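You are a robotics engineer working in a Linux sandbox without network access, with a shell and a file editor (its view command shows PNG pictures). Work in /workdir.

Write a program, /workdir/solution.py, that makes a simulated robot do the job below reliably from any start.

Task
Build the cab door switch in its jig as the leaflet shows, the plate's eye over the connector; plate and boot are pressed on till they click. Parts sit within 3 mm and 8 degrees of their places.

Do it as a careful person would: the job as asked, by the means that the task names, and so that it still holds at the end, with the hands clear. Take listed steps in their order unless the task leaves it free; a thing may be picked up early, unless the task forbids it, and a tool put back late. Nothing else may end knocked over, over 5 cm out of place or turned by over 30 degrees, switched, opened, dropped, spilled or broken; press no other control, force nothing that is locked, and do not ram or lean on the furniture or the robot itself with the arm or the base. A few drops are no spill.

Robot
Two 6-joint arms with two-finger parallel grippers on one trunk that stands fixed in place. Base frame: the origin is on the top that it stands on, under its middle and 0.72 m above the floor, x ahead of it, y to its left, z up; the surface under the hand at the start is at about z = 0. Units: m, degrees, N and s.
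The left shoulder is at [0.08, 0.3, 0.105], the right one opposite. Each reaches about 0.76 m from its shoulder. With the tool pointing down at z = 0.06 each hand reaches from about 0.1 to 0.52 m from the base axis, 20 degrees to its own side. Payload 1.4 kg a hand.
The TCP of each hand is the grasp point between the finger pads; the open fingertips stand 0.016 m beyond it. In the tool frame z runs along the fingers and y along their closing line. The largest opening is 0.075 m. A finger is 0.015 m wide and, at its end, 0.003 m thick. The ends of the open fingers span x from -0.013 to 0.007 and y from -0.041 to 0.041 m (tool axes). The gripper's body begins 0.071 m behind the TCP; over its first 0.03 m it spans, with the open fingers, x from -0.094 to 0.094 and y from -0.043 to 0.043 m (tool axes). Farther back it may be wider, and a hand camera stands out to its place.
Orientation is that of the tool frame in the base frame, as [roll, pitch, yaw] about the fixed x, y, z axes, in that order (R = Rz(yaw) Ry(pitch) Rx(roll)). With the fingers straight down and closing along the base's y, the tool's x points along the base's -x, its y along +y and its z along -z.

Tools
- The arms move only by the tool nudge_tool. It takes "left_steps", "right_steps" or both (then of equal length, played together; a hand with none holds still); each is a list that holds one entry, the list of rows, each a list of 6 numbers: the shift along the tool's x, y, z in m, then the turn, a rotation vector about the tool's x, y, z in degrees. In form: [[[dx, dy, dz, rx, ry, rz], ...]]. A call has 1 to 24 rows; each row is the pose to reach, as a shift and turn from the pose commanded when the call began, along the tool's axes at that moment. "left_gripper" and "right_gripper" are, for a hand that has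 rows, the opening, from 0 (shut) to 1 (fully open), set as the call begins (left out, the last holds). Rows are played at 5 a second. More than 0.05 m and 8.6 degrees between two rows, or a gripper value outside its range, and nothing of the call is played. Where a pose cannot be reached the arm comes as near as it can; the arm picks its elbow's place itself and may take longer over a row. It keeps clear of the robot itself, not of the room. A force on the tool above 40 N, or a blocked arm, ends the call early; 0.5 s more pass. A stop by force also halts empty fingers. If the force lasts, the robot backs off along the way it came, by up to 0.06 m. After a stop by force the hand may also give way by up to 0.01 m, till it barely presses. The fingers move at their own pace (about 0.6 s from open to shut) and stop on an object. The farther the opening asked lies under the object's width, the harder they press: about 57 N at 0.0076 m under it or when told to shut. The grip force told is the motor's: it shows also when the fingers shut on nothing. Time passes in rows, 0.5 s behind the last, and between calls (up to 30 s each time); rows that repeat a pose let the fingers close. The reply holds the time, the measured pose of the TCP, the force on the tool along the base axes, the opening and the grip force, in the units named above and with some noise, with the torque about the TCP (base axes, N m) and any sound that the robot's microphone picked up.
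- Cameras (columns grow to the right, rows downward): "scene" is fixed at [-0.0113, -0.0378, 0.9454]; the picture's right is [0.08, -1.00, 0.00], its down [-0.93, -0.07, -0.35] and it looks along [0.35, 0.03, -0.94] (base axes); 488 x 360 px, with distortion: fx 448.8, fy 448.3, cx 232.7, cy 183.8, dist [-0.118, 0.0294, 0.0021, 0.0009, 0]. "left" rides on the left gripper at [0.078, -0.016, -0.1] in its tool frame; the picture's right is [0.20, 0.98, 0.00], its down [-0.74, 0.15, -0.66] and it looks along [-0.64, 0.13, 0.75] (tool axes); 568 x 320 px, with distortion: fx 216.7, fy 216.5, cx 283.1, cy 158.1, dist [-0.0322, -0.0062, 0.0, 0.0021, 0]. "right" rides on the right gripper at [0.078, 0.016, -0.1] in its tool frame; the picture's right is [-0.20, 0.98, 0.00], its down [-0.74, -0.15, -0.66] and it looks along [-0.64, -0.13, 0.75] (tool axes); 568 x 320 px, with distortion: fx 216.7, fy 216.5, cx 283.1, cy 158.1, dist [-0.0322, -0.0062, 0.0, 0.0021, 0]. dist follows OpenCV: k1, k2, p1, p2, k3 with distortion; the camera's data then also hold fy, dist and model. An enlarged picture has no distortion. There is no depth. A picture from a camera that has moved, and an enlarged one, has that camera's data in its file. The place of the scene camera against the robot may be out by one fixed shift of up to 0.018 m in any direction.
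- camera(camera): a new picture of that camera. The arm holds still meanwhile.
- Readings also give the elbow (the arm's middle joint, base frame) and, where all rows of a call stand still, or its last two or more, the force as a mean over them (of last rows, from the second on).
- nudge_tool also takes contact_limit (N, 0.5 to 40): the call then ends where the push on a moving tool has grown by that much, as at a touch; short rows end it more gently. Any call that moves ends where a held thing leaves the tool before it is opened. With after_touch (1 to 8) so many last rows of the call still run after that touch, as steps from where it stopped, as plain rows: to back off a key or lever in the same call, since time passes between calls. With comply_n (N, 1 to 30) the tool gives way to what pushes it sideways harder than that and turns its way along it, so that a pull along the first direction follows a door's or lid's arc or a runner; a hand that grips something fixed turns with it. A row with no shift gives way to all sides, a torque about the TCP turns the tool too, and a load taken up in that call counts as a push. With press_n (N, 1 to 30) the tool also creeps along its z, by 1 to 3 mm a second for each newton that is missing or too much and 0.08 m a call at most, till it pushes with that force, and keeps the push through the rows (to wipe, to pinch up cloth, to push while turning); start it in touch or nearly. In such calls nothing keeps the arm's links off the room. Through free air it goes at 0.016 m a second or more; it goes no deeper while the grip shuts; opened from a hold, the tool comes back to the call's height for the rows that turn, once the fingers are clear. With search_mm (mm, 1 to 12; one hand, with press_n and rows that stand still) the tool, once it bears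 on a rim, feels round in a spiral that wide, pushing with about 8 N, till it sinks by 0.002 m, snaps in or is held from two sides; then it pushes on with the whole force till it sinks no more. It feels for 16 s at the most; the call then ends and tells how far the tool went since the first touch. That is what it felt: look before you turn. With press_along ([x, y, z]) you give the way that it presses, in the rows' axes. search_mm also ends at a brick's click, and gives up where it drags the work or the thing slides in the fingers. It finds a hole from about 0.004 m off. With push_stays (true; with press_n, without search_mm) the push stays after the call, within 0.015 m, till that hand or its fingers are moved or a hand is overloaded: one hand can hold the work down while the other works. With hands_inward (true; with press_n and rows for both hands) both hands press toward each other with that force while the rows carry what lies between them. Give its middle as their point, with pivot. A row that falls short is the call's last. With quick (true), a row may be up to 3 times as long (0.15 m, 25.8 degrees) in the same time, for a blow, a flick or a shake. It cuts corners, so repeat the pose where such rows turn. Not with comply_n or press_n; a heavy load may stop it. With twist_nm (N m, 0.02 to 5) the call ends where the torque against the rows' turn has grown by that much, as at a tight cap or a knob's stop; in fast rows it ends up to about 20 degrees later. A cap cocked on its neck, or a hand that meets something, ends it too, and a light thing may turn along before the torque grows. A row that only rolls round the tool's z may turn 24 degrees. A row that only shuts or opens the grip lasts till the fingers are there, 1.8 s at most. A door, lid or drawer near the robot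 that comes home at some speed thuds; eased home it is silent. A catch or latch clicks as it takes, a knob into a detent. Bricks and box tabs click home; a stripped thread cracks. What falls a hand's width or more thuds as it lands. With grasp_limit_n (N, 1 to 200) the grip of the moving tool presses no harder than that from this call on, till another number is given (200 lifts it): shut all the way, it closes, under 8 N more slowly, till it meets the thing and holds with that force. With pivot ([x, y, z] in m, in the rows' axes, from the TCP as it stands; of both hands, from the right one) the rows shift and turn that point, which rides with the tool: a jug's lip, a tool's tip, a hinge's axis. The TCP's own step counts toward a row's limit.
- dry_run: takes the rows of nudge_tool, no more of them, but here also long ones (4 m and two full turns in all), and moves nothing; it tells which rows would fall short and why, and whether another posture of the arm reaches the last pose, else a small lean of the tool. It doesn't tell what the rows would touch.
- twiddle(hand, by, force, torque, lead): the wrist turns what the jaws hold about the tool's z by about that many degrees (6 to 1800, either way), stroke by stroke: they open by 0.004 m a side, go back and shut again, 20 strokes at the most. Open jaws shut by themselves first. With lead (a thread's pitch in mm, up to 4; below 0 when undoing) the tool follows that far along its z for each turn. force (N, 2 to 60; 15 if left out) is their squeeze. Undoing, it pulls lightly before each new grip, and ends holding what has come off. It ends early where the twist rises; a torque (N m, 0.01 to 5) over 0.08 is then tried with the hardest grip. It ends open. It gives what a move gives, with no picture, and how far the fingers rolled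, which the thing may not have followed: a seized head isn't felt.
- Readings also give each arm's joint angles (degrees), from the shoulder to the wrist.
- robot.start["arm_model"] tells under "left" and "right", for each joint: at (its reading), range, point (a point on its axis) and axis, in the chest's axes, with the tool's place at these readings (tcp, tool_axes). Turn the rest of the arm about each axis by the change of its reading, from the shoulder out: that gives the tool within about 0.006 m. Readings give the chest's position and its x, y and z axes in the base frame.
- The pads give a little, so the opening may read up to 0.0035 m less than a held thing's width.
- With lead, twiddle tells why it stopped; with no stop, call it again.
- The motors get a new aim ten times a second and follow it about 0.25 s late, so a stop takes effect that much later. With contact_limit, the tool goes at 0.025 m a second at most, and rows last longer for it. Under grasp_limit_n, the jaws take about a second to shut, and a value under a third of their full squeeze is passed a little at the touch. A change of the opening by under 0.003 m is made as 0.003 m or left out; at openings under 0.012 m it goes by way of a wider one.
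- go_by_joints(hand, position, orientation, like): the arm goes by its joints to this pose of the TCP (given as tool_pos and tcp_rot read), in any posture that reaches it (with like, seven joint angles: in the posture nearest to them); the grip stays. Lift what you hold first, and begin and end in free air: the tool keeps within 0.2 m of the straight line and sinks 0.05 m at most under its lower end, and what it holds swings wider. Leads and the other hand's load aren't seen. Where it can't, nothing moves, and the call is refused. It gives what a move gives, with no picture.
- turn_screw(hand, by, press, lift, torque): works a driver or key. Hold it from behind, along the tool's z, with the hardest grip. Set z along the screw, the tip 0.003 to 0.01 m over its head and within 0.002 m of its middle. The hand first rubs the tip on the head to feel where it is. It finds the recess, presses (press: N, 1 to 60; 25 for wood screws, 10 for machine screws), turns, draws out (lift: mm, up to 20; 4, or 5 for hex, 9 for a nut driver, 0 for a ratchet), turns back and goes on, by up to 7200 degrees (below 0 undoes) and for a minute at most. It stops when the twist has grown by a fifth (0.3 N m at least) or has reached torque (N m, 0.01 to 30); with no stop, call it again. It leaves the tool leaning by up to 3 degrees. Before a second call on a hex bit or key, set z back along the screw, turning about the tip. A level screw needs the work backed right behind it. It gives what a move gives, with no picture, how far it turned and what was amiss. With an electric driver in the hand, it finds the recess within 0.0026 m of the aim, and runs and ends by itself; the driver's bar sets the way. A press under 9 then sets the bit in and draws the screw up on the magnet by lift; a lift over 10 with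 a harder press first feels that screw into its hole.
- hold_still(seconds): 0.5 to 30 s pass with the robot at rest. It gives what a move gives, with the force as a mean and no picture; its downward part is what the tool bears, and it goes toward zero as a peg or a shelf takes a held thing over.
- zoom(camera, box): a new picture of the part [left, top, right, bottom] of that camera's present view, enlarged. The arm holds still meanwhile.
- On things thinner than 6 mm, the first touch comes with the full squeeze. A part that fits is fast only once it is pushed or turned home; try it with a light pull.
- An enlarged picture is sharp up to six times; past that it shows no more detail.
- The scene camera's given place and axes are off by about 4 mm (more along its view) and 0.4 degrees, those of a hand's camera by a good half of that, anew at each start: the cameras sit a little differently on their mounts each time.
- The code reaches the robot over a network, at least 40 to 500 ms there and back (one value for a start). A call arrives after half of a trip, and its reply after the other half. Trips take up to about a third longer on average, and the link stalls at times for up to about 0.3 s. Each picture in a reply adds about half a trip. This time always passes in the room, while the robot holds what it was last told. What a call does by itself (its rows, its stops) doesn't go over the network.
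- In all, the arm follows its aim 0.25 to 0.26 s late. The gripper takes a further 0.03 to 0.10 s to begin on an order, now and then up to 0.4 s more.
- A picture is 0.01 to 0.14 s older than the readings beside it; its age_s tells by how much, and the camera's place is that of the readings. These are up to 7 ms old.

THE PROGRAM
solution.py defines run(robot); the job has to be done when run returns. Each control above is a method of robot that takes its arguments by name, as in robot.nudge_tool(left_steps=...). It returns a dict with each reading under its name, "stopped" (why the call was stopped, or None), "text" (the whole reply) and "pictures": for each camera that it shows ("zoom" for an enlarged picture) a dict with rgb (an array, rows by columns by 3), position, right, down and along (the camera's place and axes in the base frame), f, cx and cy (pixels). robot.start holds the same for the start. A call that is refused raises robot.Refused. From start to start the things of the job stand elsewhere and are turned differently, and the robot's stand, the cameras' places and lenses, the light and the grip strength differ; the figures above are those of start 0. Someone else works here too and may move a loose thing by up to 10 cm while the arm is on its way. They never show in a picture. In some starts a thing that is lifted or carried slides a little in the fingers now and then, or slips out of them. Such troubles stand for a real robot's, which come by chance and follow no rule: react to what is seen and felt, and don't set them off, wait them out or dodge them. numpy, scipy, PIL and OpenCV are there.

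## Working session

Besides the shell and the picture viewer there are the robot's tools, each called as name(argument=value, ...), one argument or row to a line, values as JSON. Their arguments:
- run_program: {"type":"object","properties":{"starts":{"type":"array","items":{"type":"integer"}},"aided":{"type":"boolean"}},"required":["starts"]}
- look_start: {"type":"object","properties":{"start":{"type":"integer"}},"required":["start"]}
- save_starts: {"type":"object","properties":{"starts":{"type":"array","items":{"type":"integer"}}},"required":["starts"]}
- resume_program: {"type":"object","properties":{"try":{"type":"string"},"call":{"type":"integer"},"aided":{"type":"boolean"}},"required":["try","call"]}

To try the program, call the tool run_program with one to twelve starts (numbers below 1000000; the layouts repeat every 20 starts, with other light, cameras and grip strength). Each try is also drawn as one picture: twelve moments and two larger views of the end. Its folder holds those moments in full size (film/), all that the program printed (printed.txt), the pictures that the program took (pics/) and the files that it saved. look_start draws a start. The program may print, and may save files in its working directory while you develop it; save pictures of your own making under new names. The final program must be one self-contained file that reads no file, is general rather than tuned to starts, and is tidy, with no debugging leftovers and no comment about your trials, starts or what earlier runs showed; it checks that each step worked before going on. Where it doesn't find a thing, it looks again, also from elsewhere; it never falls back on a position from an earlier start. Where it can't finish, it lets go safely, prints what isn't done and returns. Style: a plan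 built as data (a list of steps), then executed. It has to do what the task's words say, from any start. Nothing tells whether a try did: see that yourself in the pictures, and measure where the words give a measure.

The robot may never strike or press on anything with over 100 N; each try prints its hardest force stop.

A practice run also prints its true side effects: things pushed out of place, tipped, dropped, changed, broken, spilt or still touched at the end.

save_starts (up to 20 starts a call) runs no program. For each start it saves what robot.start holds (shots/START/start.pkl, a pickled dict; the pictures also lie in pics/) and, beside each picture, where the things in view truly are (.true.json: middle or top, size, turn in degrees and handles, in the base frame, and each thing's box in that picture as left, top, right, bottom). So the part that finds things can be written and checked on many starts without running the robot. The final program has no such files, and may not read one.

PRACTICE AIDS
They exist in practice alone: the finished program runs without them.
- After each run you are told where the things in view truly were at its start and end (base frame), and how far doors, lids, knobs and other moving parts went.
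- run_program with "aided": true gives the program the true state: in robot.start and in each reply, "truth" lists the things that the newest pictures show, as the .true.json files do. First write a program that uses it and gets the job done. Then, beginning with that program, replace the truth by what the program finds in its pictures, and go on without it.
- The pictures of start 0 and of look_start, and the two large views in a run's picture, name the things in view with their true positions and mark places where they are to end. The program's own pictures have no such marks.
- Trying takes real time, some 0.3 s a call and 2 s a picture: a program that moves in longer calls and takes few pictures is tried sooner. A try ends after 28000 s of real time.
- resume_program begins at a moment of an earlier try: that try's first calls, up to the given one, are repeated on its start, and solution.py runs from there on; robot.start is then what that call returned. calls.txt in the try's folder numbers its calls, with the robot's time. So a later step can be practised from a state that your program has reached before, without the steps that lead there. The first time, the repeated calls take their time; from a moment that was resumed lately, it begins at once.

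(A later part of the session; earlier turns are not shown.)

```bash
cd /workdir && wc -l src/*.py && cat dev/mk.sh && cat src/a_geometry.py && cat src/e_arm.py
```

```text
   98 src/a_geometry.py
  105 src/b_shapes.py
  230 src/c_fit.py
  199 src/d_parts.py
  298 src/e_arm.py
  182 src/f_find.py
  270 src/g_bench.py
  481 src/h_job.py
   51 src/i_plan.py
 1914 total
#!/bin/bash
# mk.sh [extra files]: dev build with recorder
cd /workdir; cat src/[a-y]_*.py "$@" dev/rec.py > solution.py; python3 -m py_compile solution.py && wc -l solution.py
import copy
import itertools
from dataclasses import dataclass, field
from functools import cached_property, lru_cache
from operator import itemgetter

import cv2
import numpy as np
from scipy.ndimage import maximum_filter1d
from scipy.optimize import least_squares
from scipy.spatial import ConvexHull
from scipy.spatial.distance import cdist
from scipy.spatial.transform import Rotation

MM = 1e-3
DEG = np.pi / 180
STEP = np.repeat([MM, DEG], 3)
X, Y, Z = np.eye(3)
first = itemgetter(0)


# ---------------------------------------------------------------- poses (4 x 4 matrices)

def unit(v):
    return v / np.maximum(np.linalg.norm(v, axis=-1, keepdims=True), 1e-12)


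def turn(vector):
    return cv2.Rodrigues(np.asarray(vector, float))[0]


def turn_vector(R):
    return Rotation.from_matrix(R).as_rotvec()


def turn_onto(a, b):
    """The smallest rotation that takes direction a to direction b."""
    axis = np.cross(a, b)
    if np.linalg.norm(axis) < 1e-9:
        axis = np.cross(a, [0.48, 0.6, 0.64])
    return turn(unit(axis) * angle(a, b))


def angle(a, b):
    return np.arctan2(np.linalg.norm(np.cross(a, b)), np.dot(a, b))


def bearing(v):
    return np.arctan2(v[1], v[0])


def wrap(a):
    return (a + np.pi) % (2 * np.pi) - np.pi


def pose(position=(0, 0, 0), R=np.eye(3)):
    T = np.eye(4)
    T[:3, :3], T[:3, 3] = R, position
    return T


def inv(T):
    return pose(-T[:3, :3].T @ T[:3, 3], T[:3, :3].T)


def apply(T, points):
    return np.asarray(points, float) @ T[:3, :3].T + T[:3, 3]


def shifted(T, shift):
    return pose(T[:3, 3] + shift, T[:3, :3])


def moved(T, step):
    """T shifted by step[:3] and turned about its own origin by step[3:], in the outer axes."""
    return pose(T[:3, 3] + step[:3], turn(step[3:]) @ T[:3, :3])


def difference(A, B):
    """The step with moved(B, step) == A."""
    return np.r_[A[:3, 3] - B[:3, 3], turn_vector(A[:3, :3] @ B[:3, :3].T)]


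def with_spin(T, like):
    """T turned about its own z axis so that it faces as nearly as may be as the other pose does."""
    return pose(T[:3, 3], turn_onto(like[:3, 2], T[:3, 2]) @ like[:3, :3])


def axes_along(z, y):
    """The rotation with this z axis whose y axis is as near as may be to y."""
    x = unit(np.cross(y, z))
    return np.c_[x, np.cross(unit(z), x), unit(z)]


def hand_axes(heading, pitch=0.0, roll=0.0):
    """Fingers down, camera looking towards heading; pitch swings the fingertips that way."""
    return turn(heading * Z) @ turn(-pitch * Y) @ turn(roll * X) @ np.diag([-1.0, 1, -1])



# ---------------------------------------------------------------- the arms

JOINTS = [0, 1, 3, 4, 5, 6]
APPROACH = np.array([1, 1, 1, -1, 1, 1])
RUN_UP = np.array([1.0, 1.8, 1.5, 1.5, 1.5, 1.5]) * DEG
EASE = (1, 1, 0.6, 0.3, 0.15, 0.05, 0)
DRAG = np.array([0.15, 0.57, 0.2, 0.2, 0.3, 0.25]) * DEG
STIFFNESS = np.array([80, 80, 80, 10, 10, 10])
TIP = 16 * MM
NO_LOAD = np.zeros((0, 3))
# Balls that fill the left arm: link (upper arm, forearm, wrist, hand), middle in its axes, and radius, in mm.
BALLS = np.array([
    (0, -21, -5, 15, 55), (0, 32, 4, 5, 59), (0, 98, 0, 0, 39), (0, 150, 0, 0, 38), (0, 200, 0, 0, 40), (0, 258, 0, 0, 48),
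    (1, 44, -10, 30, 49), (1, 100, 2, 29, 31), (1, 146, 4, 21, 32), (1, 203, 0, 12, 39), (1, 255, -3, -3, 47),
    (2, 79, 3, 32, 34), (2, 107, 0, 23, 32),
    (3, -46, 0, -151, 32), (3, -93, -7, -96, 9), (3, -97, 46, -61, 1), (3, -88, -55, -71, 7), (3, -39, 37, -72, 4),
    (3, -42, -42, -83, 7), (3, 0, 36, -74, 6), (3, 6, -30, -69, 3), (3, 86, -17, -110, 9), (3, 26, -9, -115, 5),
    (3, 3, 48, -22, 8), (3, -4, -39, -29, 18), (3, -11, 0, -4, 9)])
LINKS, RADII = BALLS[:, 0], BALLS[:, 4] * MM
ROOM = 16 * MM


class Trouble(Exception):
    """Something did not go as planned."""


class Slip(Trouble):
    """A part has left the fingers near a place."""

    def __init__(self, part, place):
        super().__init__(f"the {part.name} has slipped out of the fingers")
        self.place = place


def shortfall(shares):
    """Grows as any of the shares falls below one."""
    return np.square(np.maximum(1 - np.asarray(shares), 0)).sum()


def camera_pose(picture):
    u, _, v = np.linalg.svd(np.c_[picture["right"], picture["down"], picture["along"]])
    return pose(picture["position"], u @ v)


class Arm:
    """One arm. Joint vectors are in the motors' readings; poses are true ones, as far as known.

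    offsets are the errors of the readings, and fix is what a recent look at the jig has added to
    them. aim is what the motors were last told, and drag the part of it that friction takes up.
    part is what the hand holds, and hold is its pose in the tool frame. heard_click stays set from
    a click till it is cleared.
    """

    def __init__(self, robot, side):
        self.robot, self.side = robot, side
        self.sign = 1 if side == "left" else -1
        start = robot.start
        model, chest = start["arm_model"][side], np.array(start["chest position"])
        self.axes = unit(np.array(model["axis"])[JOINTS])
        self.points = np.array(model["point"])[JOINTS] + chest
        self.zero = np.array(model["at"])[JOINTS] * DEG
        self.limits = np.array(model["range"])[JOINTS].T * DEG
        u, _, v = np.linalg.svd(np.array(model["tool_axes"]).T)
        self.home = pose(model["tcp"] + chest, u @ v)
        self.base = self.points[0] * [1, 1, 0]
        self.offsets = np.zeros(6)
        self.fix = np.eye(4)
        self.take(start)
        self.aim, self.drag = self.joints, np.zeros(6)
        self.lens = start["pictures"][side]
        self.mount = inv(self.forward(self.joints)) @ camera_pose(self.lens)
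        self.parked = pose([0.22, 0.335 * self.sign, 0.135], hand_axes(0))
        self.parked_balls = self.balls(self.nearest(self.parked))
        self.mishaps = []     # tool poses at which something has gone wrong
        self.knows_fingers = False
        self.sightings = []
        self.part, self.hold = None, np.eye(4)
        self.heard_click = False

    @property
    def carried(self):
        return self.tool @ self.hold

    @property
    def load(self):
        """The corners of what the hand holds, in the tool frame."""
        return NO_LOAD if self.part is None else apply(self.hold, self.part.shape.corners)

    # Kinematics

    def chain(self, joints):
        """The tool's pose, and each joint's axis and place."""
        T, axes, points = np.eye(4), [], []
        for axis, point, swing in zip(self.axes, self.points, joints - self.zero):
            axes.append(T[:3, :3] @ axis)
            points.append(T[:3, :3] @ point + T[:3, 3])
            R = turn(axis * swing)
            T = T @ pose(point - R @ point, R)
        return T @ self.home, np.array(axes), np.array(points)

    def forward(self, joints):
        return self.chain(joints)[0]

    def jacobian(self, joints):
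        T, axes, points = self.chain(joints)
        return np.c_[np.cross(axes, T[:3, 3] - points), axes].T

    def balls(self, joints):
        T, axes, points = self.chain(joints)
        frames = [pose(points[k], axes_along(np.cross(points[k + 1] - points[k], axes[k]), axes[k])) for k in (1, 2, 3)] + [T]
        return np.vstack([apply(frame, BALLS[LINKS == k, 1:4] * [MM, self.sign * MM, MM]) for k, frame in enumerate(frames)])

    def room(self, joints, others):
        """How far the arm stays from itself, from the leaning camera post and from each set of other balls."""
        balls = self.balls(joints)
        own, *across = (cdist(balls, centres) - RADII - RADII[:, None] for centres in (balls, *others))
        post = np.hypot(balls[:, 0] - 0.049 + 0.46 * balls[:, 2], balls[:, 1]) - 0.027 - RADII
        return np.array([own[LINKS > 1][:, LINKS == 0].min(), post.min(), *(gaps.min() for gaps in across)])

    def nearest(self, tool, joints=None):
        """The joint angles that bring the tool nearest to a pose, its place counting most."""
        if joints is None:
            joints = self.zero.copy()
            joints[0] += self.axes[0, 2] * bearing(apply(tool, [-0.045, 0, -0.13]) - self.base)
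            joints[5] += self.axes[5, 2] * wrap(bearing(tool[:3, 1]) - bearing(self.forward(joints)[:3, 1]))
        goal, weights = inv(self.fix) @ tool, np.repeat([1, 0.1], 3)
        low, high = self.limits + [[DEG], [-DEG]]
        for _ in range(20):
            joints = np.clip(joints, low, high)
            J = self.jacobian(joints + self.offsets) * weights[:, None]
            miss = difference(goal, self.forward(joints + self.offsets)) * weights
            pull = J.T @ miss
            J = J * ~((joints <= low) & (pull < 0) | (joints >= high) & (pull > 0))
            step = np.linalg.solve(J.T @ J + (1e-6 + miss @ miss) * np.eye(6), J.T @ miss)
            if np.abs(step).max() < 1e-4:
                break
            joints = joints + step * min(1, 0.5 / np.abs(step).max())
        return np.clip(joints, low, high)

    def tool_at(self, joints):
        return self.fix @ self.forward(joints + self.offsets)

    @property
    def tool(self):
        return self.tool_at(self.joints)

    def joints_for(self, tool):
        """The joint angles for a tool pose, or None where it is out of reach."""
        joints = self.nearest(tool)
        miss = difference(self.tool_at(joints), tool) / STEP
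        return joints if np.abs(miss).max() < 0.3 else None

    def strain(self, joints):
        """Grows as joints near their ends, as the arm stretches and as the elbow swings out to the side."""
        room = np.minimum(joints - self.limits[0], self.limits[1] - joints) / (np.array([10, 10, 10, 4, 28, 10]) * DEG)
        elbow = self.chain(joints)[2][2]
        return shortfall([*room, joints[2] / (50 * DEG)]) + 4 * shortfall([(0.4 + elbow[1]) / 0.04])

    # Moving

    def take(self, reply):
        self.reply = reply
        read = pose(reply[self.side + "_tool_pos"],
                    Rotation.from_euler("xyz", reply[self.side + "_tcp_rot"], degrees=True).as_matrix())
        rough = np.array(reply[self.side + "_joint angles"])[JOINTS] * DEG
        J, miss = self.jacobian(rough) / STEP[:, None], difference(read, self.forward(rough)) / STEP
        self.joints = rough + np.linalg.solve(J.T @ J + np.eye(6) / DEG ** 2, J.T @ miss)
        self.opening = max(reply[self.side + "_opening"], 0)
        self.force = np.array(reply[self.side + "_contact_force"])

    def play(self, aims, opening=None, **options):
        """Sends joint aims as rows, and tells whether all of them were played."""
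        if opening is not None:
            options[self.side + "_gripper"] = float(np.clip(opening / 0.075, 0, 1))
        for first in range(0, len(aims), 24):
            chunk, back = aims[first:first + 24], inv(self.forward(self.aim))
            rows = [(difference(back @ self.forward(aim), np.eye(4)) / np.repeat([1, DEG], 3)).tolist() for aim in chunk]
            reply = self.robot.nudge_tool(**{self.side + "_steps": [rows]}, **options)
            self.take(reply)
            said = reply["text"].lower()
            self.heard_click |= "snap" in said or "click" in said
            self.aim = chunk[-1]
            if reply["stopped"] or "short by" in said:
                print('   !!',self.side,reply["stopped"],said[said.find('row'):][:120] if 'short by' in said else '')
                self.aim, self.drag = self.joints, np.zeros(6)
                if "held thing left" in said:
                    self.lose_hold()
                return False
        return True

    def check_hold(self):
        if self.part is not None and self.opening < 0.5 * self.part.width:
            self.lose_hold()

    def lose_hold(self):
        part, self.part = self.part, None
        if part is not None:
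            raise Slip(part, (self.tool @ self.hold)[:3, 3])

    def spaced(self, waypoints):
        """Joint aims through the waypoints, within the joints' ranges and no farther apart than a row may be."""
        aims, last = [], self.aim
        for goal in waypoints:
            goal = np.clip(goal, *(self.limits + [[0.3 * DEG], [-0.3 * DEG]]))
            steps = [self.jacobian(joints) @ (goal - last) for joints in (last, goal)]
            length = max(max(np.linalg.norm(s[:3]) / 0.03, np.linalg.norm(s[3:]) / (7 * DEG)) for s in steps)
            aims += list(np.linspace(last, goal, int(length) + 2)[1:])
            last = goal
        return aims

    def line(self, goal, joints, stride=0.02):
        """Joint angles along a straight line from where the joints put the tool."""
        start = self.tool_at(joints)
        step, path = difference(goal, start), []
        count = int(max(np.linalg.norm(step[:3]) / stride, np.linalg.norm(step[3:]) / (6 * DEG))) + 1
        for k in range(count):
            joints = self.nearest(moved(start, step * (k + 1) / count), joints)
            path.append(joints)
        return path

    def land(self, joints, which=np.ones(6), by=(), **options):
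        """Runs the chosen joints up to their angles from the usual side, so that friction acts as foreseen."""
        goal = np.where(which, joints + APPROACH * DRAG, self.aim - self.drag)
        self.drag = which * APPROACH * DRAG
        if self.play(self.spaced([*by, *(goal - share * which * APPROACH * RUN_UP for share in EASE)]), **options):
            self.aim = self.aim - 0.4 * which * np.clip(joints - self.joints, -2 * DEG, 2 * DEG)
        self.check_hold()

    def follow(self, path, **options):
        """Moves the joints along a short path from where they are, allowing for friction."""
        rest = self.aim - self.drag - self.joints
        self.drag = DRAG * np.clip((path[-1] - self.joints) / (0.15 * DEG), -1, 1)
        self.play(self.spaced([joints + rest + self.drag for joints in path]), **options)
        self.check_hold()

    def glide(self, goal, stride=0.006, **options):
        self.follow(self.line(goal, self.joints, stride), **options)

    def lowered(self, joints, height):
        """The joints with the shoulder alone turned till the held part is at a height."""
        joints = joints.copy()
        for _ in range(3):
            here, there = ((self.tool_at(joints + step * np.eye(6)[1]) @ self.hold)[2, 3] for step in (0, 0.01))
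            joints[1] += 0.01 * (height - here) / (there - here)
        return joints

    def press(self, point, most, travel):
        """Pushes straight down on a point ever harder, till something clicks or gives way, and eases off again."""
        start, rest = self.tool, self.aim
        force = np.r_[-Z, np.cross(point - start[:3, 3], -Z)]
        give = self.jacobian(self.joints).T @ force / STIFFNESS
        for push in np.arange(0, most, 4.0):
            if self.heard_click or start[2, 3] - self.tool[2, 3] > travel:
                break
            if not self.play(self.spaced([rest + (push + more) * give for more in (2, 4, 4)])):
                break
            print('    press',push+4,self.force,((self.tool[:3,3]-start[:3,3])/MM).round(1),self.heard_click)
        self.drag = np.zeros(6)
        self.play(self.spaced(np.linspace(self.aim, self.joints, 5)[1:]))

    def grip(self, opening, force=200):
        self.play([self.aim] * 2, opening, grasp_limit_n=force)

    # Seeing

    def blocker(self):
        return hand_shape(round(self.opening / MM)), self.tool, 0.8 * MM

    def picture(self, box):
        reply = self.robot.zoom(camera=self.side, box=[float(b) for b in box])
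        view = View(reply["pictures"]["zoom"], self.tool @ self.mount)
        view.blockers = [self.blocker()]
        return view

    def look_at(self, points, margin=0.008):
        """An enlarged picture that holds the points."""
        p = apply(inv(self.tool @ self.mount), points)
        size = np.array(self.lens["rgb"].shape[1::-1], float)
        pixels = [self.lens["cx"], self.lens["cy"]] + self.lens["f"] * p[:, :2] / np.maximum(p[:, 2:], 0.03)
        pad = self.lens["f"] * margin / max(p[:, 2].mean(), 0.03)
        low, high = np.clip([pixels.min(axis=0) - pad, pixels.max(axis=0) + pad], 0, size)
        half = size * np.clip(((high - low) / size).max(), 1 / 6, 1) / 2
        centre = np.clip((low + high) / 2, half, size - half)
        return self.picture([*(centre - half), *(centre + half)])

    def find_own_fingers(self):
        """Corrects the camera's mount by where the fingers show."""
        fingers = hand_shape(round(self.opening / MM))
        view = self.look_at(apply(self.tool, fingers.edges[fingers.edges[:, 0, 2] > -0.03, 0]))
        view.camera, view.blockers = self.mount, []
        spread = [3 * MM] * 3 + [0.15 * DEG] * 3
        fits = [fit_shape(fingers, [view], pose(x * X), spread, (6, 4, 2, 1, 0.6), np.eye(4)) for x in (-0.005, 0, 0.005)]
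        best = max(fits, key=lambda fit: fit.score)
        if best.score > 0.5:
            self.mount = inv(best.pose) @ self.mount
        return best.score > 0.5
```

```bash
cd /workdir && cat src/g_bench.py
```

```text
# ---------------------------------------------------------------- the bench: where things are

STATIONS = [(side, 0.25, y, 90) for side in (1, -1) for y in (0.28, 0.17, 0.06)]
MORE_STATIONS = [(side, x, y, heading) for side in (1, -1)
                 for x, y, heading in ((0.22, 0.1, 45), (0.22, 0.22, 130), (0.2, 0.26, 20), (0.2, 0.04, 115))]
DETOURS = sorted((np.array([-back, 0, up]) for back in (0, 0.015, 0.03, 0.06) for up in np.arange(0, 0.08, 0.01)),
                 key=lambda shift: shift[2] - 1.5 * shift[0])
NUDGES = np.array(list(itertools.product(range(-3, 3), range(-2, 3), range(3)))) * 0.02
BULGES = [np.zeros(3)] + [turn(k * np.pi / 4 * Z) @ (size * X) for size in (0.04, 0.08, 0.13) for k in range(8)]
LEVELS = (0.01, 0.024, 0.048)


class Bench:
    """The two arms and what they have seen of the bench."""

    def __init__(self, robot):
        self.arms = [Arm(robot, "right"), Arm(robot, "left")]
        self.jig = None
        self.walls = [(TRUNK, np.eye(4))]
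        self.boards = []
        self.loose = {}       # the loose parts' poses on the bench
        self.built = {}       # the fitted parts' poses in the jig
        self.pictures = []
        self.let_downs = []   # places where a close look did not show the part

    def other(self, arm):
        return self.arms[arm is self.arms[0]]

    # Keeping clear

    def fixtures(self, but=None):
        jig = [] if self.jig is None else [(JIG, self.jig)]
        return jig + self.boards + [(part.shape, self.jig @ T) for part, T in self.built.items() if part is not but]

    def things(self, but=None):
        return self.fixtures(but) + [(part.shape, T) for part, T in self.loose.items() if part is not but]

    def fixture_gap(self, points):
        return np.min([shape.gap_to(apply(inv(T), points)) for shape, T in self.fixtures()], axis=0)

    @staticmethod
    def gaps(tool, opening, things, load=NO_LOAD):
        """How far the hand, with the points of its load, stays from each thing."""
        opening = round(opening / MM)
        points, back = apply(tool, np.vstack([hand_points(opening), load])), inv(tool)
        return np.array([min(shape.gap_to(apply(inv(T), points)).min(),
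                             hand_shape(opening).gap_to(apply(back @ T, shape.corners)).min()) for shape, T in things])

    def effort(self, arm, tool, opening, but=None, others=None, margin=0.005):
        """Grows as a pose strains the arm or brings it near anything; the other arm is parked unless its balls are given."""
        joints = arm.joints_for(tool)
        if joints is None:
            return np.inf
        near = [(shape, T) for shape, T in self.things(but) if np.linalg.norm(T[:3, 3] - tool[:3, 3]) < 0.2]
        hand = apply(tool, hand_points(round(opening / MM)))
        shares = [*self.gaps(tool, opening, near) / margin, *self.gaps(tool, opening, self.walls) / 0.02,
                  hand[np.linalg.norm(hand - tool[:3, 3], axis=1) > 0.03, 2].min() / 0.005,
                  *arm.room(joints, others or [self.other(arm).parked_balls]) / ROOM]
        mishaps = sum(np.abs(difference(tool, other) / STEP).max() < 14 for other in arm.mishaps)
        return arm.strain(joints) + 0.05 * joints[5] ** 2 + 4 * shortfall(shares) + mishaps

    def vantage(self, arm, tools):
        """An easy pose from which to look: one of these, the first ones for choice, or one close by."""
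        best = (np.inf, tools[0])
        options = [(12 * np.linalg.norm(shift) + 0.15 * k, shifted(tool, shift)) for k, tool in enumerate(tools) for shift in NUDGES]
        for extra, tool in sorted(options, key=first):
            if extra < best[0] - 0.15:
                best = min(best, (extra + self.effort(arm, tool, 0.075, margin=0.018), tool), key=first)
        return best[1]

    # Moving about

    def swerve(self, arm, poses, seeds, opening):
        """The poses of a straight way, bowed aside as far as is needed to keep the robot clear of itself."""
        other = self.other(arm)
        balls, options = [other.balls(other.joints)], []
        for bulge in BULGES:
            way = [shifted(T, np.sin(a) * bulge) for T, a in zip(poses, np.linspace(0, np.pi, len(poses)))]
            rooms = np.array([arm.room(arm.nearest(T, joints), balls) for T, joints in zip(way, seeds)])
            lack = shortfall((rooms - np.minimum(rooms[[0, -1]].min(axis=0) - ROOM, 0)) / ROOM)
            if not bulge.any() and lack < 0.1:
                return way
            lack += 0.3 * shortfall([self.gaps(T, opening, self.walls).min() / 0.02 for T in way[1::2]])
            options.append((lack + 3 * np.linalg.norm(bulge), way))
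        return min(options, key=first)[1]

    def route(self, arm, goal, opening):
        """Joint angles on a way to the goal that keeps the hand and its load above and off everything known."""
        last, load = arm.nearest(goal), arm.load
        start, end = arm.tool[:3, 3], goal[:3, 3]
        count = int(max(np.linalg.norm(end - start) / 0.026, np.abs(last - arm.joints).max() / (6 * DEG))) + 2
        seeds = np.linspace(arm.joints, last, count)
        poses = [pose(place, arm.tool_at(joints)[:3, :3]) for place, joints in zip(np.linspace(start, end, count), seeds)]
        poses = self.swerve(arm, poses, seeds, opening)
        floor = 0.04 if len(load) else 0.055 if self.loose else 0.105
        obstacles, detours = self.things() + self.walls, []
        for T in poses:
            lift = max(floor - apply(T, np.vstack([hand_points(round(opening / MM)), load]))[:, 2].min(), 0) * Z
            shifts = DETOURS if T[0, 3] > 0.18 else [shift for shift in DETOURS if shift[0] == 0]
            clear = (shift for shift in shifts if self.gaps(shifted(T, lift + shift), opening, obstacles, load).min() > 0.014)
            detours.append(np.abs(lift + next(clear, 0.03 * Z)))
        detours = maximum_filter1d(np.array(detours), 5, axis=0) * [-1, 1, 1]
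        path = arm.line(shifted(poses[0], detours[0]), arm.joints)
        path += [arm.nearest(shifted(T, shift), joints) for T, shift, joints in zip(poses, detours, seeds)][1:]
        return path + arm.line(goal, path[-1])[:-1] + [arm.nearest(goal, last)]

    def travel(self, arm, goal, opening=None):
        arm.fix = np.eye(4)
        for _ in range(2):
            *by, joints = self.route(arm, goal, max(arm.opening, opening or 0))
            arm.land(joints, by=by, opening=opening)
            if np.linalg.norm(difference(arm.tool, arm.tool_at(joints))[:3]) < 0.02:
                return
            if arm.reply["stopped"]:
                break
        arm.mishaps.append(goal)
        raise Trouble(f"the {arm.side} hand was held up on its way")

    def park(self, arm):
        arm.fix = np.eye(4)
        if np.abs(difference(arm.tool_at(arm.nearest(arm.parked)), arm.tool) / STEP).max() > 15:
            self.travel(arm, arm.parked)

    # The jig, and the arms' errors as it shows them

    def sight_jig(self, arm, joints, view):
        fit = fit_fixture(JIG, view, self.jig, 0.06)
        if fit.score > 0.6 and fit.seen > 150:
            arm.sightings.append((joints, inv(view.camera) @ fit.pose, fit.information))
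            self.calibrate()

    def calibrate(self):
        """Finds the jig's pose and the joints' offsets that agree best with all sightings."""
        def jig_pose(x):
            return pose(x[:3] * MM, turn(x[3] * DEG * Z))
        noise = np.diag((np.repeat([0.7, 0.3], 3) * STEP) ** 2)
        seen = [(k, arm, joints, arm.mount @ jig, np.linalg.cholesky(np.linalg.inv(noise + np.linalg.inv(information))).T)
                for k, arm in enumerate(self.arms) for joints, jig, information in arm.sightings]

        def misfit(x):
            offsets = x[4:].reshape(2, 6)
            errors = [weights @ difference(arm.forward(joints + offsets[k] * DEG) @ jig, jig_pose(x))
                      for k, arm, joints, jig, weights in seen]
            return np.concatenate([*errors, *offsets / [1.6, 1.4, 1.4, 2.5, 1.4, 2.8], x[2:3] / 0.3])
        start = np.r_[self.jig[:2, 3] / MM, 0, bearing(self.jig[:3, 0]) / DEG, *[arm.offsets / DEG for arm in self.arms]]
        x = least_squares(misfit, start, loss="soft_l1", f_scale=2.0, max_nfev=10).x
        self.jig = jig_pose(x)
        for arm, offsets in zip(self.arms, x[4:].reshape(2, 6) * DEG):
            arm.offsets, arm.fix = offsets, np.eye(4)

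    # Looking over the bench

    def views(self, since=0):
        """The pictures of the bench, one by one, with their cameras placed as is now known."""
        for arm, joints, picture in self.pictures[since:]:
            tool = arm.forward(joints + arm.offsets)
            view = View(picture, tool @ arm.mount)
            view.blockers = [(hand_shape(75), tool, 2 * MM)] + [(shape, T, 0) for shape, T in self.walls]
            view.blockers += [(part.shape, self.jig @ T, 2 * MM) for part, T in self.built.items()]
            yield view

    def sweep(self, side, x, y, heading):
        """Takes a hand to a station and pictures the band of bench before its fingers."""
        arm = self.arms[side > 0]
        self.park(self.other(arm))
        self.travel(arm, pose([x, y * side, 0.135], hand_axes(-side * heading * DEG)), 0.075)
        arm.knows_fingers = arm.knows_fingers or arm.find_own_fingers()
        height, width = arm.lens["rgb"].shape[:2]
        for left in (0.04, 0.46):
            view = arm.picture([left * width, 0, (left + 0.5) * width, 0.5 * height])
            self.pictures.append((arm, arm.joints, view.picture))

    def find_jig(self):
        for arm in self.arms:
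            arm.glide(pose([0.24, *arm.tool[1:3, 3]], arm.tool[:3, :3]), 0.028)
        for stations in (STATIONS, MORE_STATIONS):
            for station in stations:
                self.sweep(*station)
            self.jig = find_fixture(JIG, self.views(), GREEN, 0.04, 0.1)
            if self.jig is not None:
                return
        raise Trouble("the jig is nowhere to be seen")

    def learn_arms(self):
        """Sights the jig from several sides with each hand, and then places the walls and the kit board."""
        for (arm, joints, _), view in zip(self.pictures, self.views()):
            if view.inside(view.project(self.jig[:3, 3]), 20):
                self.sight_jig(arm, joints, view)
        self.walls[1:] = find_leaflets(self.views(), self.jig)
        for arm in self.arms:
            self.park(self.other(arm))
            for swing, height in ((50, 0.125), (-10, 0.085), (-75, 0.11)):
                R = hand_axes(bearing(self.jig[:3, 3] - arm.base) - arm.sign * swing * DEG)
                self.travel(arm, self.vantage(arm, [pose(self.jig[:3, 3] + 0.02 * R[:, 0] + height * Z, R)]))
                view = arm.look_at(apply(self.jig, JIG.corners), 0.025)
                self.pictures.append((arm, arm.joints, view.picture))
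                self.sight_jig(arm, arm.joints, view)
        if min(len(arm.sightings) for arm in self.arms) < 2:
            raise Trouble("the jig could not be made out well enough")
        del self.walls[1:]
        self.walls += find_leaflets(self.views(), self.jig)
        board = find_fixture(BOARD, self.views(), SLATE, 0.06, 0.16)
        self.boards = [] if board is None else [(BOARD, board)]

    def spot(self, part, view, rests, cells):
        """What may be the part in these squares of bench, or on top of the things that stand in front of them."""
        cells, grid = np.reshape(cells, (-1, 3)), slides(0.6 * CELL)[::37]
        raised = [cell for level in LEVELS for cell in cells + (view.eye - cells) * level / view.eye[2]
                  if np.any((self.fixture_gap(cell + grid - 0.004 * Z) < 0) & (self.fixture_gap(cell + grid + 0.004 * Z) > 0))]
        return self.weighed(part, detect(part, view, rests, cells) + detect(part, view, rests, raised))

    def weighed(self, part, rated):
        """The ratings, less for poses in which the part would hang in the air or lie inside something."""
        def soundness(T):
            points = apply(T, np.vstack([part.shape.inner, part.shape.corners]))
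            gaps = self.fixture_gap(points)
            return (gaps > -0.0015).mean() * np.interp(min(gaps.min(), points[:, 2].min()), [0.005, 0.012], [1, 0.5])
        return [(value * soundness(T), T) for value, T in rated]

    def candidates(self, part, since=0):
        """What may be the part in the pictures, best first; odd ways of lying are tried when the usual one fails."""
        def doubted(rated):
            return [(value - 0.2 * sum(other is part and alike(part, T, place, 0.02, 180) for other, place in self.let_downs), T)
                    for value, T in self.weighed(part, rated)]
        found, best = [], []
        for rests in ([part.rests] if part is SPRING else [part.rests[:1], part.rests[1:]]):
            found += [hit for view in self.views(since) for hit in self.spot(part, view, rests, busy_cells(part, view))]
            best = distinct(part, doubted(cross_check(part, self.views(since), found)), 2)
            if best and best[0][0] > SURE:
                break
        print('  candidates',part.name,[(round(float(v),2),(T[:3,3]/MM).round().tolist(),round(angle(T[:3,2],Z)/DEG)) for v,T in best])
        return best + [(0.0, None)]

    def bare_spots(self):
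        """The places on the bench round which the newest pictures show nothing."""
        spots = np.array(list(itertools.product(np.arange(0.14, 0.37, 0.025), np.arange(-0.3, 0.31, 0.025), [0])))
        for shape, T in self.things() + self.walls:
            spots = spots[shape.gap_to(apply(inv(T), spots + 0.005 * Z)) > 0.05]
        disc = slides(0.045)[::17]
        disc, bare = disc[np.linalg.norm(disc, axis=1) < 0.045], np.zeros(len(spots), bool)
        for view in self.views():
            for k, spot in enumerate(spots):
                area = (spot + disc)[view.open_to(spot + disc)]
                if len(area) > 0.85 * len(disc):
                    bare[k] = pick_pixels(view.corners[:, :, None], view.project(area)).max() < 0.002
        return spots[bare]

    def find_parts(self):
        for part in PARTS:
            value, T = self.candidates(part)[0]
            if value > LIKELY:
                self.loose[part] = T

    def search(self, part, near):
        """Looks over the bench afresh for a part, beginning near a place."""
        since = len(self.pictures)
        for stations in (STATIONS, MORE_STATIONS):
            for station in sorted(stations, key=lambda s: (s[0] * near[1] < 0, abs(s[0] * (s[2] + 0.03) - near[1]))):
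                self.sweep(*station)
                value, T = self.candidates(part, len(self.pictures) - 2)[0]
                if value > SURE:
                    break
            else:
                value, T = self.candidates(part, since)[0]
            if value > LIKELY:
                self.loose[part] = T
                return
        raise Trouble(f"the {part.name} is nowhere to be seen")
```

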